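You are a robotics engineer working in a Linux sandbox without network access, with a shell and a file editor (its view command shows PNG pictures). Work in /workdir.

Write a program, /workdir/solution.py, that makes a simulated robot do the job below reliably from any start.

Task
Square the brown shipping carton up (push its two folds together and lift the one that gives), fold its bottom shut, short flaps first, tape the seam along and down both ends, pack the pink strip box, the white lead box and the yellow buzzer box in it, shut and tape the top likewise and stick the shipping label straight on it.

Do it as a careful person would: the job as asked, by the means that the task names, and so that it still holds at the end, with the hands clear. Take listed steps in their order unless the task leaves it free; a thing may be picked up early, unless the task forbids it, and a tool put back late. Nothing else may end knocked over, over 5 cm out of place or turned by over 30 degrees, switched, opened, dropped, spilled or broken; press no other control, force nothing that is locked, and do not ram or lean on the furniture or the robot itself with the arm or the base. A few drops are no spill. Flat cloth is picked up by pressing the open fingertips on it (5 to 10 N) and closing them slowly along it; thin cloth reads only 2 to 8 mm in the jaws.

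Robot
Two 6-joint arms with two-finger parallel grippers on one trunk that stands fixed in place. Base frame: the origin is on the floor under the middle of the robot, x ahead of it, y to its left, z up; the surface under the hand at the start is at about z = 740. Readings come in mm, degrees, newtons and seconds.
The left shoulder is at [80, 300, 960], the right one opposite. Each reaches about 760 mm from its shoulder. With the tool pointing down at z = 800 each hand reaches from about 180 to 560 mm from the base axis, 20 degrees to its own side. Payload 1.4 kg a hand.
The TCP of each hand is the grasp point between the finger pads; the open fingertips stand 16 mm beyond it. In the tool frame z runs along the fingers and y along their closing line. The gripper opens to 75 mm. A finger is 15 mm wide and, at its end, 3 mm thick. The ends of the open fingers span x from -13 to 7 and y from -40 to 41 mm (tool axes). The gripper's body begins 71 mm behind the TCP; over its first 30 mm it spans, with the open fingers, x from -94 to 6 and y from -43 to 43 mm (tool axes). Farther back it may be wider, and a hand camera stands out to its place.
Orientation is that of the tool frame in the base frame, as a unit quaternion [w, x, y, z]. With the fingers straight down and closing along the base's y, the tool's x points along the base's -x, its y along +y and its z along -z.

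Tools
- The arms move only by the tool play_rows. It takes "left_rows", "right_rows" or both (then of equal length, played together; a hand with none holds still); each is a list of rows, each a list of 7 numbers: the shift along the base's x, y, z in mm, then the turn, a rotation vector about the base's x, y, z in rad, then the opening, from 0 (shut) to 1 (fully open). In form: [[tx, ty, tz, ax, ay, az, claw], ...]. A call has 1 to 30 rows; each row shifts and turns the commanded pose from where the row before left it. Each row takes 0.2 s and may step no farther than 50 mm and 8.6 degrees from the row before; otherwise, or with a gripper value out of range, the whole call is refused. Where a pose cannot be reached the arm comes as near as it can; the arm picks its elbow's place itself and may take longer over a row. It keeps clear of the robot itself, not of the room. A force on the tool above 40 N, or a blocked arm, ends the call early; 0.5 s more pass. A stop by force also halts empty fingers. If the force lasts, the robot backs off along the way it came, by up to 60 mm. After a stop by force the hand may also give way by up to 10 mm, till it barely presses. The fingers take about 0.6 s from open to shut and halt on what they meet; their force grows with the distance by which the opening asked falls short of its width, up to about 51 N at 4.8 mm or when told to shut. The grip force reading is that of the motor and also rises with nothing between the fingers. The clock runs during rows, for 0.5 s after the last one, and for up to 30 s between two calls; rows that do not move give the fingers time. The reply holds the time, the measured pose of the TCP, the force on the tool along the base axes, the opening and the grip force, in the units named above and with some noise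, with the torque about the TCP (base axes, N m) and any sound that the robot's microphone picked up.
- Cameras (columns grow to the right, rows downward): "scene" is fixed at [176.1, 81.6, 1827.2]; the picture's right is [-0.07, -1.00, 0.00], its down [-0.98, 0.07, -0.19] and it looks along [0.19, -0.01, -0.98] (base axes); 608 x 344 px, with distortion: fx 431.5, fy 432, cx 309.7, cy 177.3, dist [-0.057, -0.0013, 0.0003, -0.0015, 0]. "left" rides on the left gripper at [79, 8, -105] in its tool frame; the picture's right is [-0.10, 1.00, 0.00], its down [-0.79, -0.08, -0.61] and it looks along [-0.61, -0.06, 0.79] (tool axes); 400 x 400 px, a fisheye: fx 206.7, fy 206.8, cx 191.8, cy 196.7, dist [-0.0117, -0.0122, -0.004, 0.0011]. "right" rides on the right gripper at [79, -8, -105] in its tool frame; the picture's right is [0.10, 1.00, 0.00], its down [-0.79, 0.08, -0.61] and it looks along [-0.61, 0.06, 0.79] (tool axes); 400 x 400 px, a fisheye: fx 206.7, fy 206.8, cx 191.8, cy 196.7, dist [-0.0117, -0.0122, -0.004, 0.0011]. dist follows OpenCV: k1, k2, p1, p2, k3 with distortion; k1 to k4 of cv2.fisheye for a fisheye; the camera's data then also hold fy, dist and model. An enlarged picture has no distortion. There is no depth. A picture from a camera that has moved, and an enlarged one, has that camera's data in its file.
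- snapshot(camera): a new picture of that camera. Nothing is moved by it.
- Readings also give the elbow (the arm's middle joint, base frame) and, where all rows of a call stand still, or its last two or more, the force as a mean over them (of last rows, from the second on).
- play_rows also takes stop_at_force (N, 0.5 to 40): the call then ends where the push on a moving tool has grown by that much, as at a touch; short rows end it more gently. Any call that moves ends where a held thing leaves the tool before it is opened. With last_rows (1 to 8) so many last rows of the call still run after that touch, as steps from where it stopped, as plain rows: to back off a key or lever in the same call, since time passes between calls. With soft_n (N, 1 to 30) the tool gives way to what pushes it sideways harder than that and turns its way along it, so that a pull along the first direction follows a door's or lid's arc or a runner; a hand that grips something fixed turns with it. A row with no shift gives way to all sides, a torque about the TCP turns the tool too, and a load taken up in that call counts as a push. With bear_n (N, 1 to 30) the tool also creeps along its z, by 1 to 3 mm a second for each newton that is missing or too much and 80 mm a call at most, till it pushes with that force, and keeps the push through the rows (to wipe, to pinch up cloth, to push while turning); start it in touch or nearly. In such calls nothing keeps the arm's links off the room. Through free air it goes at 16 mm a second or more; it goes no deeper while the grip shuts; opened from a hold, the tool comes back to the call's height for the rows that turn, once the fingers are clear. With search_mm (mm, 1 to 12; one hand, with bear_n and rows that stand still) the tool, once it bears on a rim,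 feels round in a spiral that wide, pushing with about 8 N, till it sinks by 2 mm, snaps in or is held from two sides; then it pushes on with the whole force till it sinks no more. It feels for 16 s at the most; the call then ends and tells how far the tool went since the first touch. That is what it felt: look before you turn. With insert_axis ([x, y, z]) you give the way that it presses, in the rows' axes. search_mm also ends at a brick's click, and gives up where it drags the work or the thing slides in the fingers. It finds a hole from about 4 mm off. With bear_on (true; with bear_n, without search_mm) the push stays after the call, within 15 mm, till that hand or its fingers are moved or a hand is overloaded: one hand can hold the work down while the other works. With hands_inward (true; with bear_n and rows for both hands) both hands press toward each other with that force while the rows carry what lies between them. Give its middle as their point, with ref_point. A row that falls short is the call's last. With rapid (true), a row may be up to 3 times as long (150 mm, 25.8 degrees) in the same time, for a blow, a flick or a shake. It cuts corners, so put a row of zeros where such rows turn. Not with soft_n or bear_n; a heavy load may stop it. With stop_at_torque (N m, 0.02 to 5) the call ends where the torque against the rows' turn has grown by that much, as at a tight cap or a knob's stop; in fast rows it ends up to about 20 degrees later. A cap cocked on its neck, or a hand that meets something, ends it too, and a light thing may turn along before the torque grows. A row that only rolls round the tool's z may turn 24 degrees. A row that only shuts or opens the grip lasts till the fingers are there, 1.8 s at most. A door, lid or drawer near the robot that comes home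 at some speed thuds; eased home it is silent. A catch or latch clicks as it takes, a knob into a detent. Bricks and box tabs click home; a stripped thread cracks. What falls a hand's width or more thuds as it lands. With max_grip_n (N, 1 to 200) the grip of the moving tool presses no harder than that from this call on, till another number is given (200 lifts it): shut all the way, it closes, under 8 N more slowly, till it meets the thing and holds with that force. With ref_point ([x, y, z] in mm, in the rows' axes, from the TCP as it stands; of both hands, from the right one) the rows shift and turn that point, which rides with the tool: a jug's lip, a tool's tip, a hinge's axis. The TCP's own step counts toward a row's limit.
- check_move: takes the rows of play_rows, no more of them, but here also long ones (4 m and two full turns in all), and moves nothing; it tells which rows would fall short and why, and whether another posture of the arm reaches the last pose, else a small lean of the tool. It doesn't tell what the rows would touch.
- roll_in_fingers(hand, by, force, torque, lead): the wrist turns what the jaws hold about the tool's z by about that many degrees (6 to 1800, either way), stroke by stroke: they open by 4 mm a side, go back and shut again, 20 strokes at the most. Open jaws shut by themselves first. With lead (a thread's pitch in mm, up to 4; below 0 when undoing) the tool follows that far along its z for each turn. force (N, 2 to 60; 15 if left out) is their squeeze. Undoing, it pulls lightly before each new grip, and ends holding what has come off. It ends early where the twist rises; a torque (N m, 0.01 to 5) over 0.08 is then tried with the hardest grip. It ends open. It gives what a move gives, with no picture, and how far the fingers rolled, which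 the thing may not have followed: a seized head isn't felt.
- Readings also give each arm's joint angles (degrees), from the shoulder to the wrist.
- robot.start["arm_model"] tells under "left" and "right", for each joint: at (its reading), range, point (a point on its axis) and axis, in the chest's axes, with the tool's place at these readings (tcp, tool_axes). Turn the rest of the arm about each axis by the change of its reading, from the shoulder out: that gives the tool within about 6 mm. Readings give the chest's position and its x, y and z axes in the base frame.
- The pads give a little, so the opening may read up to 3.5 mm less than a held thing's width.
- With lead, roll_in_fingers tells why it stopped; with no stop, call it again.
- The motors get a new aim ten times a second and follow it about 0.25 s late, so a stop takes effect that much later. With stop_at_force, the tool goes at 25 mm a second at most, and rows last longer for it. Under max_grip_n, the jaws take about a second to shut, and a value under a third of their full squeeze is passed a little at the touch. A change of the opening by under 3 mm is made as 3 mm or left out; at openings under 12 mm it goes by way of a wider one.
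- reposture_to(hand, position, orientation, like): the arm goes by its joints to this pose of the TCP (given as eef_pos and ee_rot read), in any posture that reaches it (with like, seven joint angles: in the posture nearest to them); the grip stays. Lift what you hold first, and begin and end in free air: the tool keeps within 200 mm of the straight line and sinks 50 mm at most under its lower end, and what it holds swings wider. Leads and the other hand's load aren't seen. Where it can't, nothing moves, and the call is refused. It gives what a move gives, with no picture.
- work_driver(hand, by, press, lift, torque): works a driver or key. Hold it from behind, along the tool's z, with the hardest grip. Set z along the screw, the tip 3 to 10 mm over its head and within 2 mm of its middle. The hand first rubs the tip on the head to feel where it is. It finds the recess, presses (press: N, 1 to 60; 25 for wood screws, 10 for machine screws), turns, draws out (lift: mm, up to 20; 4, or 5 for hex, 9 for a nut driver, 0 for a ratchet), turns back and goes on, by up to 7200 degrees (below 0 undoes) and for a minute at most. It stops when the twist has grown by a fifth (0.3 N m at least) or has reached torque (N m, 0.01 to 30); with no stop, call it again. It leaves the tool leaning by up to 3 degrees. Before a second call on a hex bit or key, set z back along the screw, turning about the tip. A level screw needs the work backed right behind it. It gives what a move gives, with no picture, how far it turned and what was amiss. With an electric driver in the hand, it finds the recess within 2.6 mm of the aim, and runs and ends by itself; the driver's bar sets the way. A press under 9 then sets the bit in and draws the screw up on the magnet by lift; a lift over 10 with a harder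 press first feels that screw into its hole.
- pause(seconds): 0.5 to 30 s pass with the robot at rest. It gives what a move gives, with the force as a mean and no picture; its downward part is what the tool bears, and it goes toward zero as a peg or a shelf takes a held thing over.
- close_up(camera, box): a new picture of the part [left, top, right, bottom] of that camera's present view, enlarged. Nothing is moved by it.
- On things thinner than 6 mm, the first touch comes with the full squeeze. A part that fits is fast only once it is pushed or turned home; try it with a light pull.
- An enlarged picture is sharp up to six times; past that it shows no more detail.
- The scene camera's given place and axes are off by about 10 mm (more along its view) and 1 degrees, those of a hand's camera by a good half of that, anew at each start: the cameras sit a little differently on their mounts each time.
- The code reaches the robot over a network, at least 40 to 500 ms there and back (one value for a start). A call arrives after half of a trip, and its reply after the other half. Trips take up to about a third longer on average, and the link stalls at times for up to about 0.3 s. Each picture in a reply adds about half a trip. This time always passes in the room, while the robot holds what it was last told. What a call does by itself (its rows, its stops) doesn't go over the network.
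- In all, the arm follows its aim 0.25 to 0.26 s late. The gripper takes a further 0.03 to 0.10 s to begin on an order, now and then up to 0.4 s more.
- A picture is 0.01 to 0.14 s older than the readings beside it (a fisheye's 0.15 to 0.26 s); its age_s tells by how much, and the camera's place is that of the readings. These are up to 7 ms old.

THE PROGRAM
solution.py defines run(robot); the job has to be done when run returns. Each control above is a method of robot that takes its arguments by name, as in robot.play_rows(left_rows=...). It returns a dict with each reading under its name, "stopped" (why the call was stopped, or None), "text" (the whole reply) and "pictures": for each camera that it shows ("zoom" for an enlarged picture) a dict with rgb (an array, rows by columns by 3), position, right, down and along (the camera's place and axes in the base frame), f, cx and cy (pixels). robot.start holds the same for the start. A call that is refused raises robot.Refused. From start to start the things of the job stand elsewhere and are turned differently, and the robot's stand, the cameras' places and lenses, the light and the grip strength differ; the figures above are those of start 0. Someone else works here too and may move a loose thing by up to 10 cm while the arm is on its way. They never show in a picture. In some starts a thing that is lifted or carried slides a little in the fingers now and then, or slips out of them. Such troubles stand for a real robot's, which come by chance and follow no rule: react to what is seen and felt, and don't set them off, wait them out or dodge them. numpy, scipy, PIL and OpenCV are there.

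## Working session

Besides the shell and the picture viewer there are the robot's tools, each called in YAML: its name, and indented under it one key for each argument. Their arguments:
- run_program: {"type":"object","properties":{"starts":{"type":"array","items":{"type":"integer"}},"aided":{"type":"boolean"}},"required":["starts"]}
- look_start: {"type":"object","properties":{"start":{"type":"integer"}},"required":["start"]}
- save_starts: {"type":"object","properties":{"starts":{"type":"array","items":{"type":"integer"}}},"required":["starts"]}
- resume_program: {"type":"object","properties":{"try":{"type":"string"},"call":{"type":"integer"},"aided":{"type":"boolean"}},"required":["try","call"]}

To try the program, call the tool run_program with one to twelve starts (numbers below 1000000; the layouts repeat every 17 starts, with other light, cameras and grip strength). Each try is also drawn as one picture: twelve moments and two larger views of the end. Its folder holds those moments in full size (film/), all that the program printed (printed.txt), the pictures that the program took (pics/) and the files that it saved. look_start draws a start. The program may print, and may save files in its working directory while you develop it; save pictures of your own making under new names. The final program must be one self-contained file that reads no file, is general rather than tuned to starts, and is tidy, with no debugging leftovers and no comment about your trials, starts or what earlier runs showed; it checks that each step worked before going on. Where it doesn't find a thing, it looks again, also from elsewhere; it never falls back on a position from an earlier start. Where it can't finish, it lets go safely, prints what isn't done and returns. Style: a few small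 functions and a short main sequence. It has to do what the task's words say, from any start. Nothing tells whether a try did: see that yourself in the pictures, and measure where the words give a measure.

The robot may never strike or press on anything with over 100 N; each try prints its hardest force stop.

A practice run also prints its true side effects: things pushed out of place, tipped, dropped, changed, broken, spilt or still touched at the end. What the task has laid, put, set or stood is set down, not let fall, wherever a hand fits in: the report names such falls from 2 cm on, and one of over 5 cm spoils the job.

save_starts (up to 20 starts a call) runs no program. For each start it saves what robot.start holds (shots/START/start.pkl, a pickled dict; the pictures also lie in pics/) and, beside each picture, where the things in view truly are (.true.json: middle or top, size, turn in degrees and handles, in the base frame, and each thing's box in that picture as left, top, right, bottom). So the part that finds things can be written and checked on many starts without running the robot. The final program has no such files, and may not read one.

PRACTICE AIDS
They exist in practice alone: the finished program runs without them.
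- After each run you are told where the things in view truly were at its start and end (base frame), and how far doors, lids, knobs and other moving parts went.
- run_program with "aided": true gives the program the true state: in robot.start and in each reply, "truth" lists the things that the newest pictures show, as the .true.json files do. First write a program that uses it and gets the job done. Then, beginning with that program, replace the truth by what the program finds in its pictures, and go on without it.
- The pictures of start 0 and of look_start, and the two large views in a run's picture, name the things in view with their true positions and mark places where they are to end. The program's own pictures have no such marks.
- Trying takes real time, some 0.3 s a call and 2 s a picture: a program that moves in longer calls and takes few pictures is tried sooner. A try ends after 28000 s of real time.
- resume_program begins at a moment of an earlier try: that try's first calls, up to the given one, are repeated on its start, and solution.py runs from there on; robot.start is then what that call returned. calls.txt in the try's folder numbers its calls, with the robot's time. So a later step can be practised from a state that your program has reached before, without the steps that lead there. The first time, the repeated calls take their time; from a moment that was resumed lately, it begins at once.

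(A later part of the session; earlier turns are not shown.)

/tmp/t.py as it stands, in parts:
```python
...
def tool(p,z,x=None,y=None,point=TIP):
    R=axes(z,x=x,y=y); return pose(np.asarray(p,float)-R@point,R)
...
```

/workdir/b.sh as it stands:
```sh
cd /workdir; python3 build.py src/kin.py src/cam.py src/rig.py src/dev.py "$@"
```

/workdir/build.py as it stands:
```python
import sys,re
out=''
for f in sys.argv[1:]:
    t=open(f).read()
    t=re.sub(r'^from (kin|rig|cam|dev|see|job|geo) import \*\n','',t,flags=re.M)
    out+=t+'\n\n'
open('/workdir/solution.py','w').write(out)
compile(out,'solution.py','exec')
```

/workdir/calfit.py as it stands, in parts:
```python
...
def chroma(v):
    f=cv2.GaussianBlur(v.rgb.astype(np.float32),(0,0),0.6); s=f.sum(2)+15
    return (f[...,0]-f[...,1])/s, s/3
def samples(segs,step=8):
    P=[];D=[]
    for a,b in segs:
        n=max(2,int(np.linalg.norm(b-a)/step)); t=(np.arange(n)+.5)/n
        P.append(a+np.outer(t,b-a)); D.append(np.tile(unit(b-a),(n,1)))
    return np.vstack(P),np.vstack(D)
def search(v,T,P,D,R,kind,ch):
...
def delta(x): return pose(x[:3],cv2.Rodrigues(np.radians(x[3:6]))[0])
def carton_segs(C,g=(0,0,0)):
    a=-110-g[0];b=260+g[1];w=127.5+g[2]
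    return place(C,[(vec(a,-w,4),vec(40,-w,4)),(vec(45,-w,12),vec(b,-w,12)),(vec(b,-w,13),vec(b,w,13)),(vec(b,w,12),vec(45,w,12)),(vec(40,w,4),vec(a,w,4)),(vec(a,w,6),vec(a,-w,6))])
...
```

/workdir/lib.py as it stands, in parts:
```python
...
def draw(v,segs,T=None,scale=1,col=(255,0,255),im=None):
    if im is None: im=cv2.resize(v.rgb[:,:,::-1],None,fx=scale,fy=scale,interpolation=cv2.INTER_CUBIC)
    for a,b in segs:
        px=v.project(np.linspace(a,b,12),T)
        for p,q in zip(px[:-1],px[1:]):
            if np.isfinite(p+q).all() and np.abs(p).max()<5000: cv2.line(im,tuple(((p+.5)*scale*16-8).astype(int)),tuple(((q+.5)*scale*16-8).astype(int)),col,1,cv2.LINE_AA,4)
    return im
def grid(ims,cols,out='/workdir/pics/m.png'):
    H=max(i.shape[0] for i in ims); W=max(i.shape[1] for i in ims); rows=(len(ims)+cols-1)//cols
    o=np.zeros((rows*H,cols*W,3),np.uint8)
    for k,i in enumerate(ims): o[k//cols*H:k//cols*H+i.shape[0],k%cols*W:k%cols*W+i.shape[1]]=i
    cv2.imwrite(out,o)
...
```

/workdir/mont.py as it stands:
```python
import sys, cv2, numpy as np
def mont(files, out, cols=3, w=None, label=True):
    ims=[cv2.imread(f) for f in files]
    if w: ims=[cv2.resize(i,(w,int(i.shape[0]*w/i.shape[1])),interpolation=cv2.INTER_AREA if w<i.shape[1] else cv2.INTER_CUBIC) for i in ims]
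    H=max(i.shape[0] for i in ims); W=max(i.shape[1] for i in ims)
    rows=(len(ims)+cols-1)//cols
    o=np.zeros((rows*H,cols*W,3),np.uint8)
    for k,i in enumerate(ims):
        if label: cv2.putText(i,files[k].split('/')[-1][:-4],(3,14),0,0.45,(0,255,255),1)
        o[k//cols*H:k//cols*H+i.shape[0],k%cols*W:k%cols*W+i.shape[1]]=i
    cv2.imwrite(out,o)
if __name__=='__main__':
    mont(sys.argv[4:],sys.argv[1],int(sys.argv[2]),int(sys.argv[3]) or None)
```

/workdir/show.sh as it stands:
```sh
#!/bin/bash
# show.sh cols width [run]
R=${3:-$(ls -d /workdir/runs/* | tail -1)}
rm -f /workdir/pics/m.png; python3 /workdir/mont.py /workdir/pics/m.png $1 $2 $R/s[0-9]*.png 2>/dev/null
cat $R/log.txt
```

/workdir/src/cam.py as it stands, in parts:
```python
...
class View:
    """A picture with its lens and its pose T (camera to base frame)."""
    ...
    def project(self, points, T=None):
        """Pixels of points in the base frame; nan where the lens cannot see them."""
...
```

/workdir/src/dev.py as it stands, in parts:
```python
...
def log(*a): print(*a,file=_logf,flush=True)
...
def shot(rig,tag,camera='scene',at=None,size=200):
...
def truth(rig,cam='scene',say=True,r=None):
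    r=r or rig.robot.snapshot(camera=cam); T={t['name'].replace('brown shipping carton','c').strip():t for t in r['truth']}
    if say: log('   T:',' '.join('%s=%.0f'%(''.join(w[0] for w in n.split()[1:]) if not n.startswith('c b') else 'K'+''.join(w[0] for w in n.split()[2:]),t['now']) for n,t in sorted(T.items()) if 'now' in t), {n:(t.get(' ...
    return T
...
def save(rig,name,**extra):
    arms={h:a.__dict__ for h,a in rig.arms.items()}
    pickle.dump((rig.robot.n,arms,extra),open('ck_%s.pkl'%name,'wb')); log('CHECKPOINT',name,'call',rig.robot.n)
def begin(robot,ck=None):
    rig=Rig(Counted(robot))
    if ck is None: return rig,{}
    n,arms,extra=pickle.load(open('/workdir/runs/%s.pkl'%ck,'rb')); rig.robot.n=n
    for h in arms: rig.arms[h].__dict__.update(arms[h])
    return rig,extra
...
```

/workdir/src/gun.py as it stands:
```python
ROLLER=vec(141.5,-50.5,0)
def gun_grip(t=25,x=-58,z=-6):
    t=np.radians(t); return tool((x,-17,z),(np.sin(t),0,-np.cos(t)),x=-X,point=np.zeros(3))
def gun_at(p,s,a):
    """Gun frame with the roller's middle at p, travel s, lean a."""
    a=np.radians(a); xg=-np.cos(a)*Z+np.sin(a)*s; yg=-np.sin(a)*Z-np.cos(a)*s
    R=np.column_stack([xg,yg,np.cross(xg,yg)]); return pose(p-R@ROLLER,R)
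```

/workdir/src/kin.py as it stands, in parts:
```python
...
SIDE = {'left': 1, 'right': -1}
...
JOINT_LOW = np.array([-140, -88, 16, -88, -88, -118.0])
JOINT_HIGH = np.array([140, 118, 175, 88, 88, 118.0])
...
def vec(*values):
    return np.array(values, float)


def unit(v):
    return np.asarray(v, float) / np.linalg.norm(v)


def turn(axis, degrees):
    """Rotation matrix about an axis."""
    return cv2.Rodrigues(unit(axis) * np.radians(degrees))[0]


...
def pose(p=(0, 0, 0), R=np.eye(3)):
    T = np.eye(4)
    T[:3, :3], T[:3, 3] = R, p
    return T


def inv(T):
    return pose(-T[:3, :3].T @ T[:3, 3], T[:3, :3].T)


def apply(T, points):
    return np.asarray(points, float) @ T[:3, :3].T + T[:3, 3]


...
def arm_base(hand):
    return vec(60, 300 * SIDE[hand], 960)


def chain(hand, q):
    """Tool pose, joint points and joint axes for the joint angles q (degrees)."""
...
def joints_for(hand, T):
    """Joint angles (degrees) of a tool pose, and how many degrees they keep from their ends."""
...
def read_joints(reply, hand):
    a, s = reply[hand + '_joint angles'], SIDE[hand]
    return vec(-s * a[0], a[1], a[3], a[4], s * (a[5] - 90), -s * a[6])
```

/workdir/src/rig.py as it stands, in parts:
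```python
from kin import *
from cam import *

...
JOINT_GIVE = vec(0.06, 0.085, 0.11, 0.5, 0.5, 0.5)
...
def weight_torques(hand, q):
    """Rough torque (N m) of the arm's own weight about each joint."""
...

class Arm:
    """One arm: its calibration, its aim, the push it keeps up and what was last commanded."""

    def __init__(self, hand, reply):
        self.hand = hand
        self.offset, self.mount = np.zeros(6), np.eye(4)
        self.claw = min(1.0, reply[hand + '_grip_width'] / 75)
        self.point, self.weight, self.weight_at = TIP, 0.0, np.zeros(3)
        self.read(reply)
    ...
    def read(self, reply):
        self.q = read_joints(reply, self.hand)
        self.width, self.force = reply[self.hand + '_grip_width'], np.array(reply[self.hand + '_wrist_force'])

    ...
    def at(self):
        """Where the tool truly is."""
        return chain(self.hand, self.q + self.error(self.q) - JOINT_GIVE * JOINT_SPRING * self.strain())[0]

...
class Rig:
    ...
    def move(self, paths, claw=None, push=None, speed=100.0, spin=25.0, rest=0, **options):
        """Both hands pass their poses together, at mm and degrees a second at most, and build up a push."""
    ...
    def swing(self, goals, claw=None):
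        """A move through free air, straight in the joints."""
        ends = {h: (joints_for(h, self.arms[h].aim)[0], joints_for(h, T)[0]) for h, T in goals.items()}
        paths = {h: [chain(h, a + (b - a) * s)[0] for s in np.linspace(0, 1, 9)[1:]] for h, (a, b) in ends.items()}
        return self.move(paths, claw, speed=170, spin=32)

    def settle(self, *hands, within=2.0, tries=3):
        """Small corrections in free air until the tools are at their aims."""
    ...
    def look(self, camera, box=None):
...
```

View /workdir/pics/m.png

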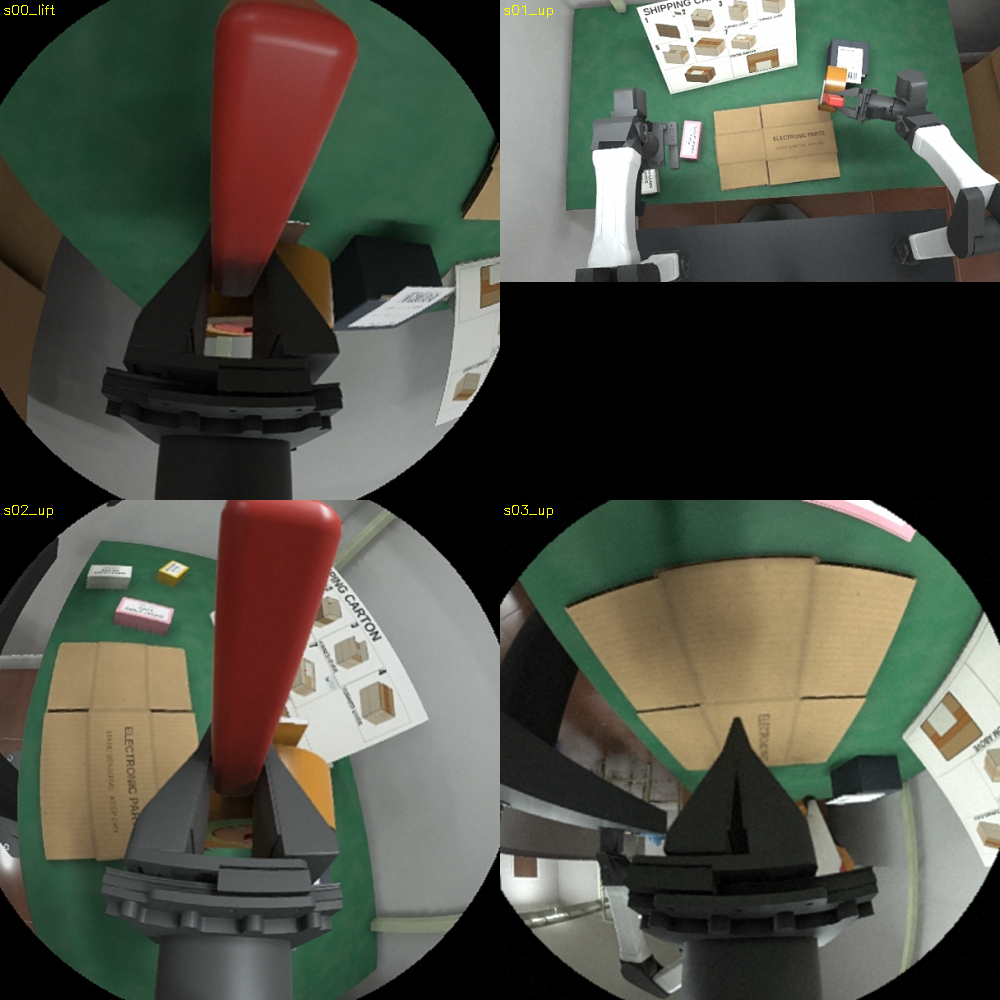

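```bash
cd /workdir && cat > src/e11.py <<'EOF'
def gunlog(rig,H,tag,cam='scene'):
    T=truth(rig,cam,False); g=T.get('red tape gun'); G=rig.arms['right'].at()@inv(H)
    log(tag,'gun true',g and (g['centre'],g['yaw'],g['tilt'],g.get('handles')),'mine',G[:3,3],apply(G,(-94,-17,0)),'roller',apply(G,ROLLER),'F',rig.arms['right'].force,[ (n,t) for n,t in T.items() if 'tape' in n and 'gun' not in n],T.get('c',{}).get('centre'),[l for l in rig.reply['text'].split('\n') if 'sound' in l or 'hear' in l])
def run(robot):
    rig,ex=begin(robot,'031_start0/ck_held'); L,R=rig.arms['left'],rig.arms['right']
    H=gun_grip(); s=turn(Z,170)@X; p=vec(490,-130,760)
    R.weight,R.weight_at,R.point=4.7,apply(inv(H),(10,-5,0)),apply(inv(H),ROLLER)
    rig.move({'left':tool((400,130,750),-Z-0.6*Y,x=Y)},push={'left':-12*Z})
    g=lambda d,z,a:gun_at(p+d*s+z*Z,s,a)@H
    rig.move({'right':g(0,20,-30)}); rig.settle('right'); gunlog(rig,H,'above'); shot(rig,'above',at=(430,-120,780),size=130)
    rig.move({'right':g(0,-10,-30)},speed=25); gunlog(rig,H,'touch')
    rig.move({'right':g(0,-10,-30)},push={'right':-8*Z}); gunlog(rig,H,'press')
    for d in (40,80,120):
        rig.move({'right':g(d,-10,-30+d/6)},speed=40); gunlog(rig,H,'roll%d'%d)
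    shot(rig,'rolled',at=(430,-120,780),size=130)
    save(rig,'rolled')
    for a in (10,30,45,60):
        rig.move({'right':g(130+a,-10,a)},speed=40); gunlog(rig,H,'lean%d'%a)
    shot(rig,'lean',at=(400,-120,780),size=160)
    rig.move({'right':g(190,60,55)},push={'right':0*Z},speed=40); gunlog(rig,H,'off'); shot(rig,'off',at=(400,-120,780),size=160)
    rig.move({'left':tool((400,130,800),-Z-0.6*Y,x=Y)},push={'left':0*Z})
    rig.move({'left':tool((400,-20,800),-0.3*Z-Y,x=Z)}); shot(rig,'side','left'); v=rig.look('left',(90,60,310,280)); cv2.imwrite('s09_z.png',v.rgb[:,:,::-1])
EOF
./b.sh src/gun.py src/e11.py
```

```text
(no output)
```

resume_program:
  try: "031_start0"
  call: 22
  aided: true

```text
start 0: the program ran to its end; ended at 69 s after 39 calls; force stops 0; side effects: tape gun is still touched; ship carton left top is still touched; picture: runs/032_start0/film.png
truly, at the start (base frame, mm): pink strip box middle [420.0, 270.0, 758.0], turned 171.0 degrees; brown shipping carton inside top [348.0, 84.0, 818.0], turned -87.0 degrees; white lead box middle [317.0, 406.0, 759.0], turned -175.0 degrees; yellow buzzer box middle [477.0, 471.0, 757.0], turned 65.0 degrees; shipping label middle [613.0, -229.0, 815.0], turned -101.0 degrees; brown shipping carton back bottom flap middle [311.0, -68.0, 751.0], turned to 0.0 degrees (shut 90.0, open 0.0); brown shipping carton front bottom flap middle [303.0, 81.0, 742.0], turned to 0.0 degrees (shut 90.0, open 0.0); brown shipping carton left bottom flap middle [306.0, 117.0, 748.0], turned to 0.0 degrees (shut 90.0, open 0.0); brown shipping carton back wall middle [400.0, -64.0, 751.0], turned to 178.0 degrees (shut 90.0, open 0.0); brown shipping carton left wall middle [390.0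, 121.0, 748.0], turned to 2.0 degrees (shut 90.0, open 0.0); brown shipping carton back top flap middle [489.0, -59.0, 751.0], turned to 0.0 degrees (shut 90.0, open 0.0); brown shipping carton front top flap middle [481.0, 91.0, 742.0], turned to 0.0 degrees (shut 90.0, open 0.0); brown shipping carton left top flap middle [475.0, 126.0, 748.0], turned to 0.0 degrees (shut 90.0, open 0.0)
truly, at the end (base frame, mm): brown shipping carton middle [350.0, 41.0, 742.0], turned -72.0 degrees; pink strip box middle [420.0, 270.0, 758.0], turned 171.0 degrees; brown shipping carton inside top [308.0, 26.0, 818.0], turned -72.0 degrees; white lead box middle [317.0, 406.0, 759.0], turned -175.0 degrees; yellow buzzer box middle [477.0, 471.0, 757.0], turned 65.0 degrees; shipping label middle [613.0, -229.0, 815.0], turned -101.0 degrees; red tape gun middle [467.0, -123.0, 864.0], turned 175.0 degrees; brown shipping carton left wall middle [339.0, 74.0, 748.0], turned to 2.0 degrees (shut 90.0, open 0.0); brown shipping carton front top flap middle [434.0, 68.0, 742.0], turned to 0.0 degrees (shut 90.0, open 0.0); brown shipping carton left top flap middle [420.0, 101.0, 748.0], turned to 0.3 degrees (shut 90.0, open 0.0); brown shipping carton back wall middle [397.0, -102.0, 751.0], turned to 178.0 degrees (shut 90.0, open 0.0); brown shipping carton front bottom flap middle [266.0, 13.0, 742.0], turned to 0.2 degrees (shut 90.0, open 0.0); brown shipping carton left bottom flap middle [258.0, 47.0, 748.0], turned to 0.0 degrees (shut 90.0, open 0.0); brown shipping carton back top flap middle [482.0, -74.0, 751.0], turned to 0.4 degrees (shut 90.0, open 0.0); brown shipping carton right top flap middle [489.0, -108.0, 744.0], turned to -0.0 degrees (shut 90.0, open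 0.0); brown shipping carton back bottom flap middle [313.0, -130.0, 751.0], turned to 0.0 degrees (shut 90.0, open 0.0)
truly, parts that move: brown shipping carton back bottom flap turns from 90 (shut) to 0 (open) degrees: 0 at the start, 0 to 0 on the way, 0 at the end; brown shipping carton front bottom flap turns from 90 (shut) to 0 (open) degrees: 0 at the start, 0 to 0.2 on the way, 0.2 at the end; brown shipping carton left bottom flap turns from 90 (shut) to 0 (open) degrees: 0 at the start, 0 to 0 on the way, 0 at the end; brown shipping carton back wall turns from 90 (shut) to 0 (open) degrees: 178 at the start, 178 to 178 on the way, 178 at the end; brown shipping carton left wall turns from 90 (shut) to 0 (open) degrees: 2 at the start, 2 to 2 on the way, 2 at the end; brown shipping carton back top flap turns from 90 (shut) to 0 (open) degrees: 0 at the start, 0 to 0.6 on the way, 0.4 at the end; brown shipping carton front top flap turns from 90 (shut) to 0 (open) degrees: 0 at the start, 0 to 0.1 on the way, 0 at the end; brown shipping carton left top flap turns from 90 (shut) to 0 (open) degrees: 0 at the start, 0 to 0.3 on the way, 0.3 at the end
```

```bash
cd /workdir && ./show.sh 3 500
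```

```text
above gun true ([465.0, -122.0, 940.0], -16.0, 87, [[405.0, -106.0, 1012.0]]) mine [ 462.8 -125.1  926.8] [ 402.1 -114.8  999.8] roller [ 489.3 -128.9  778.9] F [ 1.4  0.5 -5.3] [] [392.0, 86.0, 742.0] []
touch gun true ([469.0, -122.0, 914.0], -16.0, 87, [[408.0, -106.0, 985.0]]) mine [ 465.9 -124.8  900.3] [ 404.6 -114.6  972.9] roller [ 493.4 -128.6  752.6] F [ 0.  -0.4 -1. ] [] [392.0, 86.0, 742.0] []
press gun true ([467.0, -122.0, 912.0], -16.0, 87, [[406.0, -106.0, 983.0]]) mine [ 465.9 -125.8  898.3] [ 404.3 -115.4  970.7] roller [ 494.  -129.8  750.8] F [0.2 0.9 5.5] [] [392.0, 86.0, 742.0] []
roll40 gun true ([448.0, -123.0, 914.0], -19.0, 87, [[396.0, -107.0, 992.0]]) mine [ 444.4 -123.9  900.8] [ 391.1 -114.   979.4] roller [ 456.5 -126.3  751.1] F [ 2.7 -0.4  2.7] [] [392.0, 86.0, 742.0] []
roll80 gun true ([428.0, -117.0, 915.0], -20.0, 86, [[382.0, -103.0, 997.0]]) mine [ 421.9 -117.5  901.1] [ 375.9 -109.7  984.5] roller [ 420.2 -117.4  750.9] F [3.2 0.  1.5] [] [392.0, 86.0, 742.0] []
UNREACHABLE right [ 371.2 -103.   952.3] (array([  6.4,   8. , 141.6,  -7.8,  58. , 121.8]), np.float64(-3.7739924484103966))
roll120 gun true ([408.0, -114.0, 915.0], -23.0, 86, [[368.0, -101.0, 1000.0]]) mine [ 401.3 -114.   900.8] [ 360.7 -107.2  987. ] roller [ 389.8 -113.4  751. ] F [3.4 0.1 2.1] [] [392.0, 86.0, 742.0] []
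CHECKPOINT rolled call 42
UNREACHABLE right [ 392.  -106.6  947.3] (array([  5.1,  14. , 133.6,   2.3,  60.7, 122.1]), np.float64(-4.114558684425418))
lean10 gun true ([446.0, -117.0, 902.0], -156.0, 87, [[437.0, -111.0, 996.0]]) mine [ 434.1 -118.9  886.4] [ 425.8 -118.2  981.6] roller [ 371.8 -107.7  750.1] F [-3.   0.8  4.3] [] [392.0, 86.0, 742.0] []
UNREACHABLE right [ 425.6 -112.5  935.7] (array([  3.3,  24.8, 119.2,  20.2,  64.7, 121.5]), np.float64(-3.491634930750223))
lean30 gun true ([473.0, -119.0, 870.0], 174.0, 89, [[498.0, -121.0, 961.0]]) mine [ 456.3 -120.2  855.6] [ 482.1 -128.5  947.3] roller [350.3 -97.  751.7] F [-3.2  1.1  4.7] [] [392.0, 86.0, 742.0] []
lean45 gun true ([487.0, -120.0, 840.0], 172.0, 90, [[533.0, -127.0, 923.0]]) mine [ 466.  -120.6  827.4] [ 513.  -133.1  909.6] roller [338.2 -93.3 753.2] F [-3.9  2.   6.5] [] [392.0, 86.0, 742.0] []
lean60 gun true ([506.0, -123.0, 840.0], 170.0, 93, [[559.0, -134.0, 918.0]]) mine [ 485.8 -120.5  829. ] [ 538.7 -138.   906.6] roller [352.7 -90.3 766.3] F [-6.4  2.7 11. ] [] [392.0, 86.0, 742.0] []
off gun true ([468.0, -123.0, 863.0], 175.0, 88, [[535.0, -128.0, 930.0]]) mine [ 444.5 -121.2  854.3] [ 511.6 -132.7  921.4] roller [301.4 -96.1 816.3] F [ 5.4 -2.3 -6.3] [] [392.0, 86.0, 742.0] []
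UNREACHABLE left [400.   -5.5 807.5] (array([ -21.5,   57.1,  121.4,  -49.1,  -63.1, -143.8]), np.float64(-25.82437643084512))
```

View /workdir/pics/m.png

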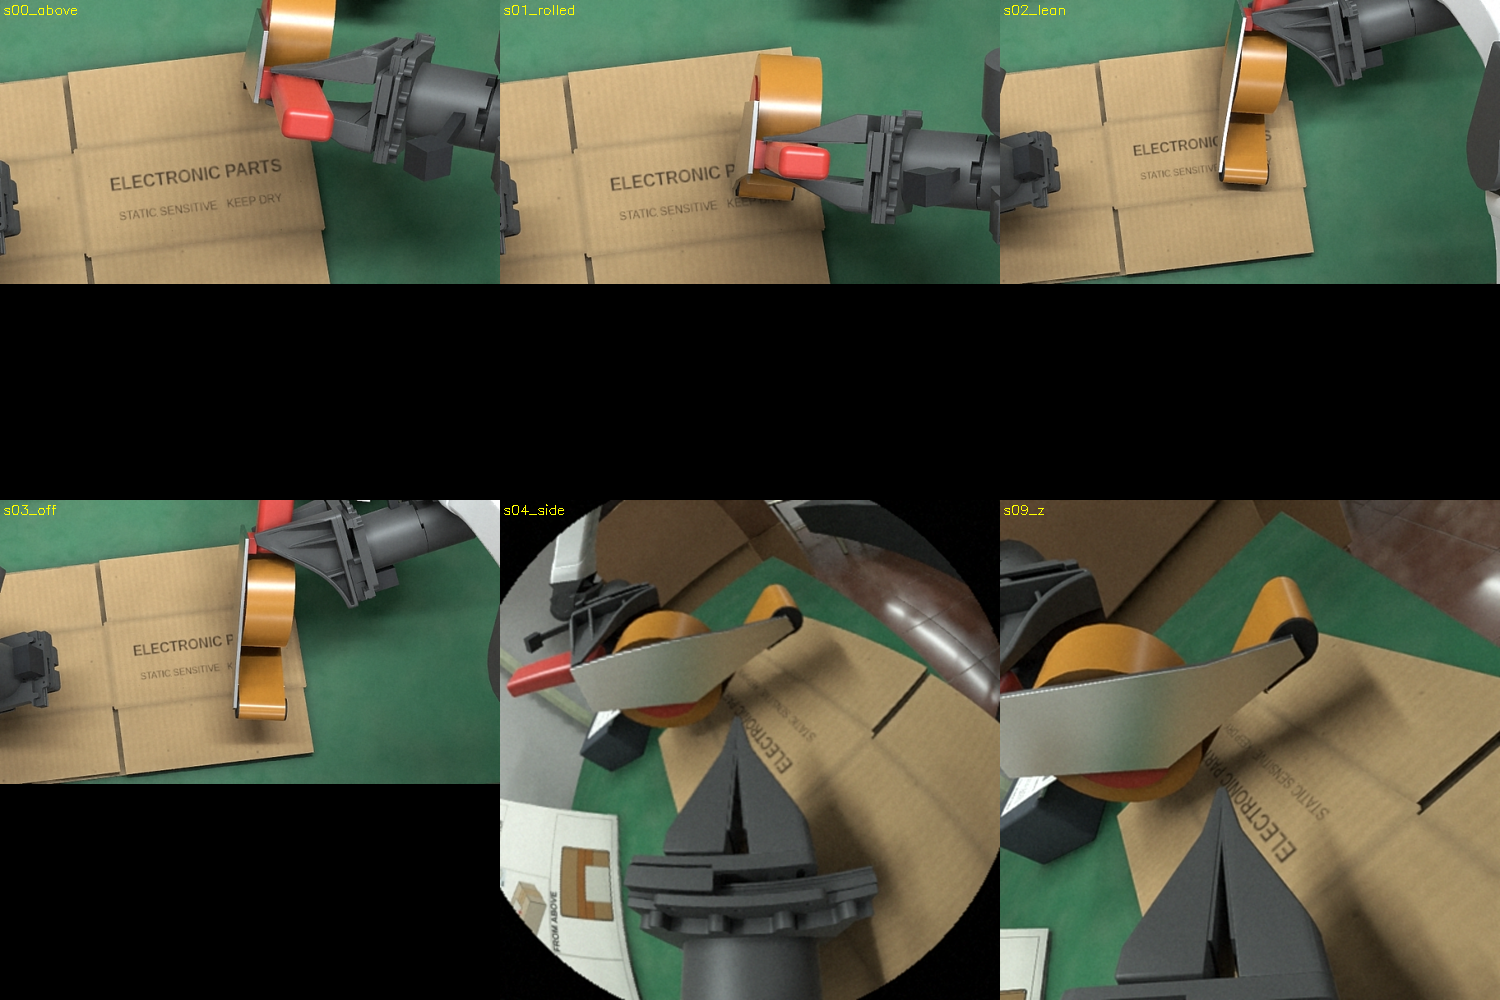

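```bash
cd /workdir && cat calfit.py; cat calfit2.py | head -70; ls src; grep -l cal.pkl src/*.py
```

```text
from lib import *
from scipy.ndimage import map_coordinates
def chroma(v):
    f=cv2.GaussianBlur(v.rgb.astype(np.float32),(0,0),0.6); s=f.sum(2)+15
    return (f[...,0]-f[...,1])/s, s/3
def samples(segs,step=8):
    P=[];D=[]
    for a,b in segs:
        n=max(2,int(np.linalg.norm(b-a)/step)); t=(np.arange(n)+.5)/n
        P.append(a+np.outer(t,b-a)); D.append(np.tile(unit(b-a),(n,1)))
    return np.vstack(P),np.vstack(D)
def search(v,T,P,D,R,kind,ch):
    px=v.project(P,T); t=v.project(P+D,T)-px; t/=np.linalg.norm(t,axis=1,keepdims=True); n=np.stack([-t[:,1],t[:,0]],1)  # outward for ccw loops seen from above
    s=np.arange(-R-3,R+3.01,.5); xy=np.nan_to_num(px[:,None]+s[None,:,None]*n[:,None],nan=-50)
    rg=map_coordinates(ch[0],[xy[...,1],xy[...,0]],order=1,cval=np.nan); br=map_coordinates(ch[1],[xy[...,1],xy[...,0]],order=1,cval=np.nan)
    i=slice(0,-12);o=slice(12,None)
    if kind=='carton': ok=(rg[:,i]>0.03)&(rg[:,o]<-0.07); g=rg[:,5:-7]-rg[:,7:-5]
    if kind=='table': ok=(rg[:,i]<-0.07)&(rg[:,o]>-0.02)&(br[:,o]>25); g=-(rg[:,5:-7]-rg[:,7:-5])
    if kind=='leaflet': ok=(br[:,i]>150)&(np.abs(rg[:,i])<.03)&(br[:,i]-br[:,o]>25); g=br[:,5:-7]-br[:,7:-5]
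    if kind=='carton': 
        red=map_coordinates(v.rgb[...,0].astype(np.float32),[xy[...,1],xy[...,0]],order=1); g=red[:,5:-7]-red[:,7:-5]
    g=np.nan_to_num(g); sc=np.where(ok,g,-1); k=sc.argmax(1); good=(sc.max(1)>0)&(k>0)&(k<sc.shape[1]-1); k=np.clip(k,1,sc.shape[1]-2); r=np.arange(len(k))
    a,b,c=g[r,k-1],g[r,k],g[r,k+1]; off=s[6:-6][k]+.5*np.clip(.5*(a-c)/np.minimum(a-2*b+c,-1e-6),-1,1)
    return good,px+off[:,None]*n,n
def delta(x): return pose(x[:3],cv2.Rodrigues(np.radians(x[3:6]))[0])
def carton_segs(C,g=(0,0,0)):
    a=-110-g[0];b=260+g[1];w=127.5+g[2]
    return place(C,[(vec(a,-w,4),vec(40,-w,4)),(vec(45,-w,12),vec(b,-w,12)),(vec(b,-w,13),vec(b,w,13)),(vec(b,w,12),vec(45,w,12)),(vec(40,w,4),vec(a,w,4)),(vec(a,w,6),vec(a,-w,6))])
def leaflet_segs(x):
    T=pose(x[:3],turn(Z,x[3])@turn(X,x[4])); w,h=x[5]/2,x[6]/2
    return place(T,loop([(-w,-h,0),(w,-h,0),(w,h,0),(-w,h,0)]))
if __name__=='__main__':
    run=sys.argv[1]; C=pose((float(sys.argv[2]),float(sys.argv[3]),740),turn(Z,float(sys.argv[4])))
    st,out=pickle.load(open(run+'/cal.pkl','rb'))
    V=[(n,View(r["pictures"][n]),out[i+1][1],c) for i,(n,r,c) in enumerate(out) if n in SIDE]
    res=[];ims=[]
    for n,v,r,c in V:
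        ch=chroma(v); P,D=samples(carton_segs(C)); x=np.zeros(6)
        for R in (22,12,6,3,3):
            g,q,nn=search(v,v.T@delta(x),P,D,R,'carton',ch)
            f=lambda x:np.r_[np.nan_to_num(((v.project(P[g],v.T@delta(x))-q[g])*nn[g]).sum(1)),x[:3]/(5 if R>6 else 20),x[3:]/5]
            s=least_squares(f,x,loss='soft_l1',f_scale=max(.5,R/10)); x=s.x
        print(n,read_joints(r,n).round(0),x,g.sum(),np.std(s.fun[:-6]).round(2))
        res.append(x); ims.append(draw(v,carton_segs(C),v.T@delta(x)))
    pickle.dump(res,open(run+'/fit0.pkl','wb'))
from calfit import *
run=sys.argv[1]; C0=pose((float(sys.argv[2]),float(sys.argv[3]),740),turn(Z,float(sys.argv[4])))
st,out=pickle.load(open(run+'/cal.pkl','rb')); res=pickle.load(open(run+'/fit0.pkl','rb'))
V=[(n,View(r["pictures"][n]),out[i+1][1],c) for i,(n,r,c) in enumerate(out) if n in SIDE]
obs=[]
def gravity(h,q):
    T,P,A=chain(h,q)
    ms=[(1.3,(P[1]+P[2])/2,1),(0.9,(P[2]+P[3])/2,2),(0.45,(P[3]+P[4])/2,3),(0.35,apply(T,(-44,0,-150)),4),(0.55,apply(T,(-44,0,-90)),5),(0.1,apply(T,(70,0,-110)),5)]
    return np.array([sum(m*9.81*np.cross(c-P[j],-Z)@A[j]/1000 for m,c,k in ms if k>=j) for j in range(6)])
for (n,v,r,c),x in zip(V,res):
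    P,D=samples(carton_segs(C0)); g,q,nn=search(v,v.T@delta(x),P,D,3,'carton',chroma(v))
    Tr=read_pose(r,n); Q=joints_for(n,Tr)[0]
    obs.append(dict(n=n,v=v,g=g,q=q[g],nn=nn[g],Q=Q,M=inv(Tr)@v.T,tau=gravity(n,Q),dq=joints_for(n,c[n])[0]-Q,x=x))
def model(o,p,mode):
    q=o['Q']+p[:6]
    if 'g' in mode: q=q+p[12:18]*o['tau']
    if 'b' in mode: q=q+p[18:24]*np.tanh(o['tau']/0.05)
    if 'f' in mode: q=q+p[24:30]*np.sign(o['dq'])
    return chain(o['n'],q)[0]@o['M']@delta(p[6:12])
for mode in ['','g','gb','gbf']:
    def f(p,split=False):
        C=C0@delta(vec(p[60],p[61],0,0,0,p[62])); r=[]
        P=samples(carton_segs(C0))[0]; L=apply(inv(C0),P); L=L+np.stack([np.where(L[:,0]<-109,-p[63],np.where(L[:,0]>259,p[64],0)),np.where(np.abs(L[:,1])>127,np.sign(L[:,1])*p[65],0),0*L[:,0]],1); P=apply(C,L)
        for o in obs:
            pp=p[:30] if o['n']=='left' else p[30:60]
            r.append(np.nan_to_num(((o['v'].project(P[o['g']],model(o,pp,mode))-o['q'])*o['nn']).sum(1)))
        if split: return r
        pri=np.r_[[3]*6,[3]*3,[1]*3,[2]*6,[1]*12]
        return np.r_[np.concatenate(r),p[:30]/pri,p[30:60]/pri,p[60:63]*10,p[63:]/3]
    s=least_squares(f,np.zeros(66),loss='soft_l1',f_scale=1,max_nfev=12); p=s.x
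    print(mode,'rms',np.std(np.concatenate(f(p,True))).round(3),p[60:])
    print(p[:30].reshape(5,6)); print(p[30:60].reshape(5,6))
    print(np.array([np.std(a) for a in f(p,True)]).round(1))
cam.py
dev.py
e10.py
e11.py
e8.py
e9.py
exp1.py
exp2.py
exp3.py
exp4.py
exp5.py
exp6.py
exp7.py
gun.py
kin.py
rig.py
sq.py
tip.py
src/exp2.py
```

```bash
cd /workdir && cat >> src/dev.py <<'EOF'
HAND_PTS=np.array([(0,40,16),(0,-40,16),(-94,43,-71),(-94,-43,-71),(0,75,-71),(0,-75,-71),(-94,43,-101),(-94,-43,-101),(100,0,-95),(100,0,-125),(-44,0,-166),(-80,0,-166)],float)
EOF
cat > src/e12.py <<'EOF'
def clear(h,q):
    T=chain(h,q)[0]; P=apply(T,HAND_PTS)
    return P[:,2].min()>825 and P[:,0].max()<600 and P[:,0].min()>205 and np.linalg.norm(P-arm_base(h),axis=1).min()>190 and (P[:,1]*SIDE[h]).min()>-200
def run(robot):
    rig,ex=begin(robot); rng=np.random.default_rng(1); out=[]
    tgt=vec(396,10,745)
    for h in ('right','left'):
        o='left' if h=='right' else 'right'; park=chain(o,vec(40*SIDE[o],0,95,80,0,0))[0]
        rig.swing({o:park})
        Q=[]
        while len(Q)<45:
            q=rng.uniform(JOINT_LOW+8,JOINT_HIGH-8); q[0]=rng.uniform(-70,30)*SIDE[h]
            T=chain(h,q)[0]; c=apply(T,(79,0,-105)); d=T[:3,:3]@vec(-.61,0,.79); up=T[:3,:3]@vec(.79,0,.61); e=tgt-c
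            if clear(h,q) and 170<np.linalg.norm(e)<380 and unit(e)@unit(d+.25*up)>.8 and -unit(e)[2]>.5: Q.append(q)
        cur=rig.arms[h].q
        while Q:
            Q.sort(key=lambda q:np.abs(q-cur).max())
            k=next((i for i,q in enumerate(Q) if all(clear(h,cur+(q-cur)*s) for s in np.linspace(.3,1,8))),None)
            if k is None: break
            q=Q.pop(k); ok=rig.swing({h:chain(h,q)[0]},claw={h:1.0}); cur=rig.arms[h].q
            r=rig.robot.pause(seconds=.5); p=rig.robot.snapshot(camera=h)
            out.append((h,p['pictures'][h],r,rig.arms[h].sent))
    pickle.dump(out,open('cal.pkl','wb')); log(len(out))
EOF
./b.sh src/e12.py
```

```text
(no output)
```

run_program:
  starts: [0]

```text
start 0: the program ran to its end; ended at 308 s after 272 calls; force stops 0; side effects: none; picture: runs/033_start0/film.png
truly, at the start (base frame, mm): pink strip box middle [420.0, 270.0, 758.0], turned 171.0 degrees; brown shipping carton inside top [348.0, 84.0, 818.0], turned -87.0 degrees; white lead box middle [317.0, 406.0, 759.0], turned -175.0 degrees; yellow buzzer box middle [477.0, 471.0, 757.0], turned 65.0 degrees; shipping label middle [613.0, -229.0, 815.0], turned -101.0 degrees; brown shipping carton back bottom flap middle [311.0, -68.0, 751.0], turned to 0.0 degrees (shut 90.0, open 0.0); brown shipping carton front bottom flap middle [303.0, 81.0, 742.0], turned to 0.0 degrees (shut 90.0, open 0.0); brown shipping carton left bottom flap middle [306.0, 117.0, 748.0], turned to 0.0 degrees (shut 90.0, open 0.0); brown shipping carton back wall middle [400.0, -64.0, 751.0], turned to 178.0 degrees (shut 90.0, open 0.0); brown shipping carton left wall middle [390.0, 121.0, 748.0], turned to 2.0 degrees (shut 90.0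, open 0.0); brown shipping carton back top flap middle [489.0, -59.0, 751.0], turned to 0.0 degrees (shut 90.0, open 0.0); brown shipping carton front top flap middle [481.0, 91.0, 742.0], turned to 0.0 degrees (shut 90.0, open 0.0); brown shipping carton left top flap middle [475.0, 126.0, 748.0], turned to 0.0 degrees (shut 90.0, open 0.0)
truly, at the end (base frame, mm): pink strip box middle [420.0, 270.0, 758.0], turned 171.0 degrees; brown shipping carton inside top [348.0, 84.0, 818.0], turned -87.0 degrees; white lead box middle [317.0, 406.0, 759.0], turned -175.0 degrees; yellow buzzer box middle [477.0, 471.0, 757.0], turned 65.0 degrees; shipping label middle [613.0, -229.0, 815.0], turned -101.0 degrees; brown shipping carton left wall middle [390.0, 121.0, 748.0], turned to 2.0 degrees (shut 90.0, open 0.0); brown shipping carton left bottom flap middle [306.0, 117.0, 748.0], turned to 0.0 degrees (shut 90.0, open 0.0); brown shipping carton front bottom flap middle [303.0, 81.0, 742.0], turned to 0.0 degrees (shut 90.0, open 0.0); brown shipping carton left top flap middle [475.0, 126.0, 748.0], turned to 0.0 degrees (shut 90.0, open 0.0); brown shipping carton front top flap middle [481.0, 91.0, 742.0], turned to 0.0 degrees (shut 90.0, open 0.0); brown shipping carton back wall middle [400.0, -64.0, 751.0], turned to 178.0 degrees (shut 90.0, open 0.0); brown shipping carton back bottom flap middle [311.0, -68.0, 751.0], turned to 0.0 degrees (shut 90.0, open 0.0); brown shipping carton back top flap middle [489.0, -59.0, 751.0], turned to 0.0 degrees (shut 90.0, open 0.0); brown shipping carton right wall middle [402.0, -99.0, 744.0], turned to 2.0 degrees (shut 90.0, open 0.0); brown shipping carton right bottom flap middle [317.0, -103.0, 744.0],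 turned to -0.0 degrees (shut 90.0, open 0.0); brown shipping carton right top flap middle [487.0, -94.0, 744.0], turned to -0.0 degrees (shut 90.0, open 0.0)
truly, parts that move: brown shipping carton back bottom flap turns from 90 (shut) to 0 (open) degrees: 0 at the start, 0 to 0 on the way, 0 at the end; brown shipping carton front bottom flap turns from 90 (shut) to 0 (open) degrees: 0 at the start, 0 to 0 on the way, 0 at the end; brown shipping carton left bottom flap turns from 90 (shut) to 0 (open) degrees: 0 at the start, 0 to 0 on the way, 0 at the end; brown shipping carton back wall turns from 90 (shut) to 0 (open) degrees: 178 at the start, 178 to 178 on the way, 178 at the end; brown shipping carton left wall turns from 90 (shut) to 0 (open) degrees: 2 at the start, 2 to 2 on the way, 2 at the end; brown shipping carton back top flap turns from 90 (shut) to 0 (open) degrees: 0 at the start, 0 to 0 on the way, 0 at the end; brown shipping carton front top flap turns from 90 (shut) to 0 (open) degrees: 0 at the start, 0 to 0 on the way, 0 at the end; brown shipping carton left top flap turns from 90 (shut) to 0 (open) degrees: 0 at the start, 0 to 0 on the way, 0 at the end
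```

```bash
cd /workdir && cat runs/033_start0/log.txt | cut -c1-200; cat > cal3.py <<'EOF'
from calfit import *
run=sys.argv[1]; C=pose((float(sys.argv[2]),float(sys.argv[3]),740),turn(Z,float(sys.argv[4])))
out=pickle.load(open(run+'/cal.pkl','rb')); res=[]; ims=[]
for n,pic,r,sent in out:
    v=View(pic); ch=chroma(v); P,D=samples(carton_segs(C)); x=np.zeros(6)
    for R in (24,14,8,4,3):
        g,q,nn=search(v,v.T@delta(x),P,D,R,'carton',ch)
        f=lambda x:np.r_[np.nan_to_num(((v.project(P[g],v.T@delta(x))-q[g])*nn[g]).sum(1)),x[:3]/(5 if R>6 else 20),x[3:]/5]
        s=least_squares(f,x,loss='soft_l1',f_scale=max(.5,R/10)); x=s.x
    res.append(dict(n=n,v=v,g=g,q=q[g],nn=nn[g],x=x,r=r,sent=sent,rms=np.std(s.fun[:-6]))); ims.append(cv2.resize(draw(v,carton_segs(C),v.T@delta(x)),(150,150),interpolation=cv2.INTER_AREA))
pickle.dump(res,open(run+'/fit0.pkl','wb')); grid(ims[::3],10)
for o in res[::4]: print(o['n'][0],read_joints(o['r'],o['n']).round(0),o['x'].round(1),o['g'].sum(),o['rms'].round(2))
EOF
python3 cal3.py runs/033_start0 392 86 -87
```

```text
90
r [24. 22. 83. 55. 27. 77.] [ 3.8  7.   6.   0.7 -3.5 -0.5] 137 0.44
r [ 13.   2. 131.   2.  36.  87.] [ 5.5  4.1  7.6  0.2 -3.7 -0.2] 135 0.53
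r [ 45.  19. 110.  28.   5.  84.] [ 1.4  2.3  8.4  0.2 -3.6 -2.1] 131 0.48
r [  7.  13. 123.  36.  51.  34.] [ 6.4  6.4 -0.1  1.3 -2.8  1. ] 132 0.42
r [ 29.  22.  82.  65.  20. -38.] [ 0.  -3.7 -4.8  1.8  0.1  2. ] 145 0.63
r [ 62.  48.  79.  65. -38. -62.] [  3.8 -12.5   3.3   0.7   1.4   0. ] 102 0.61
r [  25.   16.  106.   41.   24. -104.] [ 9.1 -7.5 -1.7 -0.7  0.6  2.4] 141 0.88
r [ 15. -29. 158.  -9.  44. -48.] [ 6.8 -7.9  4.1  1.5 -0.2  2.4] 102 0.43
r [   6.   21.  154.  -64.   70. -106.] [14.8 -7.6 -2.4 -0.7 -1.4  2.9] 84 0.61
r [ 45.  53.  53.  72.   0. -10.] [-2.7 -3.  -1.9  2.4 -0.4  0.1] 118 0.59
r [25. 46. 36. 78. 26. 45.] [ 0.  -0.4 -1.4  1.1 -2.6 -0.3] 131 0.57
r [-12.  19. 158. -44.  67. 101.] [12.1  0.1  8.5 -0.5 -3.1  1.2] 138 0.81
l [-24.  11. 105.  25. -20.  32.] [-6.4  7.4  5.6 -2.4  0.9  2.2] 87 0.24
l [-24.  54.  64.  65. -61.  39.] [-2.3 -6.3 10.1 -1.3 -0.6  3.6] 75 0.2
l [-12.  44.  64.  76. -42. 108.] [-5.3  2.6  1.7  0.5  1.6  4.3] 141 0.77
l [-18.  52.  52.  80.   3.  88.] [-9.6 -0.8  5.3 -0.7  3.8  2.4] 101 0.86
l [-51.   3. 117.  20.  -5.  23.] [-9.5  5.9  7.  -3.2  1.2  1.2] 84 0.47
l [-32.  30.  81.  42.  -3. -20.] [ 0.5  0.  -1.  -2.6 -1.6 -0.7] 83 0.49
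l [-27.  40.  68.  50.  -8. -63.] [  9.3 -11.  -10.5  -3.2  -3.8  -1.3] 79 0.36
l [-18.  -2. 151. -19. -17. -66.] [ 7.2  4.9 -5.1 -0.4 -3.6 -1.5] 83 0.82
l [ 12.  12. 164. -46. -55. -94.] [ 4.9  6.3 -8.1  0.9 -2.7  1. ] 140 0.53
l [ -5.  52.  82.  74. -60. -49.] [14.6 -2.6  4.6 -1.  -3.2  2. ] 102 0.33
l [-26.  15. 138. -33. -29.  53.] [-0.7 12.6 10.3 -1.6  1.1  3.2] 79 0.2
```

```bash
cd /workdir && cat > cal4.py <<'EOF'
from calfit import *
exec(open('src/rig.py').read().split('class Arm')[0].replace('from kin import *','').replace('from cam import *',''))
run=sys.argv[1]; C0=pose((float(sys.argv[2]),float(sys.argv[3]),740),turn(Z,float(sys.argv[4])))
obs=[o for o in pickle.load(open(run+'/fit0.pkl','rb')) if o['g'].sum()>60]
for o in obs:
    n=o['n']; o['Q']=read_joints(o['r'],n); o['M']=inv(chain(n,o['Q'])[0])@o['v'].T; o['tau']=weight_torques(n,o['Q']); o['dq']=joints_for(n,o['sent'])[0]-o['Q']
P0=samples(carton_segs(C0))[0]; L0=apply(inv(C0),P0)
N=48
def tool_of(n,Q,p,mode,dq=0):
    q=Q+p[:6]; tau=weight_torques(n,Q)
    if 'g' in mode: q=q+p[12:18]*tau
    if 'b' in mode: q=q+p[18:24]*np.tanh(tau/0.05)
    if 'f' in mode: q=q+p[24:30]*np.sign(dq)
    if 's' in mode: q=q+p[30:36]*np.sin(np.radians(Q))+p[36:42]*np.cos(np.radians(Q))
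    T=chain(n,q)[0]
    if 'B' in mode: B=pose(arm_base(n)); T=B@delta(p[42:48])@inv(B)@T
    return T
for mode in sys.argv[5:]:
    def f(p,split=False):
        e=p[2*N:]; C=C0@delta(vec(e[0],e[1],0,0,0,e[2])); r=[]
        L=L0+np.stack([np.where(L0[:,0]<-109,-e[3],np.where(L0[:,0]>259,e[4],0)),np.where(np.abs(L0[:,1])>127,np.sign(L0[:,1])*e[5],0),0*L0[:,0]],1); P=apply(C,L)
        for o in obs:
            pp=p[:N] if o['n']=='left' else p[N:2*N]
            r.append(np.nan_to_num(((o['v'].project(P[o['g']],tool_of(o['n'],o['Q'],pp,mode,o['dq'])@o['M']@delta(pp[6:12]))-o['q'])*o['nn']).sum(1))[::3])
        if split: return r
        pri=np.r_[[3]*6,[5]*3,[2]*3,[2]*6,[1]*24,[3]*3,[1]*3]
        return np.r_[np.concatenate(r),p[:N]/pri,p[N:2*N]/pri,e[:3]*3,e[3:]/3]
    act=np.r_[np.ones(12),['g' in mode]*6,['b' in mode]*6,['f' in mode]*6,['s' in mode]*12,['B' in mode]*6]; act=np.r_[act,act,np.ones(6)]>0
    def full(x): p=np.zeros(2*N+6); p[act]=x; return p
    s=least_squares(lambda x:f(full(x)),np.zeros(act.sum()),loss='soft_l1',f_scale=1,max_nfev=8); p=full(s.x)
    print(mode,'rms',np.std(np.concatenate(f(p,True))).round(3),p[2*N:])
    for k in (0,1): a=p[k*N:k*N+N].reshape(-1,6); print(a[np.abs(a).sum(1)>0])
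    Q=vec(4.3,6.4,127.1,-1.2,53.8,117); print('gun pose tcp shift',tool_of('right',Q,p[N:2*N],mode)[:3,3]-chain('right',Q)[0][:3,3])
Q=vec(4.3,6.4,127.1,-1.2,53.8,117); print('old',chain('right',Q+vec(-0.5,-0.7,-0.1,2.8,0.25,0.76)+JOINT_GIVE*weight_torques('right',Q))[0][:3,3]-chain('right',Q)[0][:3,3])
EOF
time python3 cal4.py runs/033_start0 392 86 -87 o g gb gbf gbs gbB
```

```text
o rms 1.358 [ 2.58  0.01 -1.56 -1.37  1.26  0.31]
[[-1.49 -0.32  0.39 -2.61 -0.44 -0.13]
 [-0.2   0.47 -0.62 -0.39  0.18  0.53]]
[[-1.55  0.67 -0.15  2.56  0.19  0.82]
 [ 0.59 -0.39  0.44 -0.1  -0.01 -0.58]]
gun pose tcp shift [  2.56 -10.23  -7.92]
g rms 0.882 [ 6.95  1.5  -2.16 -4.92  2.74 -0.45]
[[-1.89 -1.31  0.65 -3.3  -0.73 -0.09]
 [-0.09  1.76  1.81  0.12  0.21  0.48]
 [-0.    0.11 -0.02  0.29  0.71  0.96]]
[[-2.19 -0.17  0.23  2.55  0.1   1.19]
 [ 1.04 -2.24  1.23 -0.33  0.08 -0.99]
 [-0.    0.06  0.01  0.52  0.51 -0.01]]
gun pose tcp shift [  2.59 -14.85  -8.53]
gb rms 0.872 [ 6.77  1.21 -2.16 -4.96  2.6  -0.56]
[[-1.93 -0.63  0.24 -3.23 -0.68 -0.22]
 [-0.21  1.66  1.59  0.05  0.2   0.59]
 [-0.    0.1   0.02  0.09  0.57 -0.18]
 [-0.   -0.46  0.13  0.07  0.    0.18]]
[[-2.19 -0.07  0.21  2.47  0.14  1.24]
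 [ 1.08 -2.42  1.44 -0.33  0.11 -1.04]
 [ 0.    0.05 -0.01  0.32  0.49  0.41]
 [ 0.   -0.11  0.2   0.15  0.02 -0.01]]
gun pose tcp shift [  2.27 -14.86  -8.58]
gbf rms 0.831 [ 6.6   1.38 -2.15 -4.98  2.39 -0.63]
[[-1.93 -0.67  0.34 -3.32 -0.67 -0.34]
 [-0.32  1.51  1.7   0.02  0.15  0.72]
 [ 0.    0.11  0.    0.17  0.53 -0.24]
 [ 0.   -0.51  0.22  0.06  0.02  0.23]
 [-0.08 -0.05 -0.06 -0.04 -0.02 -0.09]]
[[-2.13 -0.06  0.16  2.49  0.08  1.36]
 [ 1.17 -2.61  1.42 -0.36  0.14 -1.14]
 [ 0.    0.06 -0.02  0.36  0.38  0.35]
 [-0.   -0.1   0.16  0.13  0.01 -0.  ]
 [-0.06 -0.07  0.   -0.02 -0.02 -0.06]]
gun pose tcp shift [  2.73 -14.49  -8.41]
gbs rms 0.953 [ 1.48  0.29 -1.31 -1.04  0.78 -0.02]
[[-0.88 -0.65  1.37 -3.78 -0.48 -0.09]
 [-0.15  0.76  0.38 -0.11  0.22  0.55]
 [ 0.   -0.01  0.07 -0.21  0.04 -0.04]
 [ 0.   -0.62  1.3   0.17 -0.01  0.38]
 [ 1.04  0.83 -0.32 -0.16 -0.06  0.02]
 [ 0.32 -0.96  0.2  -0.16 -0.06 -0.28]]
[[-1.03  0.23 -0.08  1.92  0.06  1.08]
 [ 0.87 -1.26  0.46 -0.21  0.1  -0.83]
 [-0.    0.07 -0.12  0.77  0.12  0.08]
 [ 0.    0.21 -0.08  0.02  0.04 -0.05]
 [-0.48 -0.48 -0.21  0.75  0.15  0.03]
 [-0.15  0.45 -0.17  0.26  0.1  -0.15]]
gun pose tcp shift [ 4.39 -7.96 -8.17]
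gbB rms 0.925 [ 1.61  0.49 -1.11 -1.28  0.48  0.16]
[[-0.48 -1.66  0.98 -3.54 -0.79 -0.21]
 [-0.2   0.75 -0.11 -0.14  0.23  0.51]
 [ 0.    0.15 -0.05 -0.05 -0.02 -0.01]
 [ 0.   -1.63  0.95  0.08  0.05  0.29]
 [-1.67  1.18  0.03  0.54  0.72 -0.46]]
[[-0.56  0.83 -0.37  2.57  0.34  1.07]
 [ 0.8  -1.03  0.61 -0.17  0.01 -0.75]
 [ 0.   -0.04  0.04 -0.01  0.21  0.04]
 [ 0.    0.8  -0.36  0.18  0.    0.02]
 [ 0.92  0.58 -0.26 -0.35 -0.82 -0.54]]
gun pose tcp shift [ 3.14 -6.26 -6.54]
old [-4.55 -3.72 -7.39]
real	0m52.008s
user	0m55.842s
sys	0m0.120s
```

```bash
cd /workdir && python3 - <<'EOF'
from lib import *
a=cv2.imread('runs/031_start0/s00_lift.png'); b=cv2.imread('runs/031_start0/s02_up.png')
f=lambda i:cv2.resize((255*(i[0:300,130:300]/255.)**.6).astype(np.uint8),None,fx=2.2,fy=2.2,interpolation=cv2.INTER_CUBIC)
grid([f(a),f(b)],2)
EOF
grep -n "" runs/031_start0/calls.txt | cut -c1-160 | sed -n 8,20p
```

```text
8:8 15.1 s snapshot
9:9 15.2 s snapshot
10:10 16.4 s play_rows
11:11 19.0 s pause
12:12 22.0 s play_rows
13:13 22.1 s snapshot
14:14 26.5 s play_rows
15:15 27.4 s play_rows
16:16 28.2 s play_rows
17:17 29.0 s play_rows
18:18 29.1 s snapshot
19:19 29.2 s snapshot
20:20 29.4 s snapshot
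```

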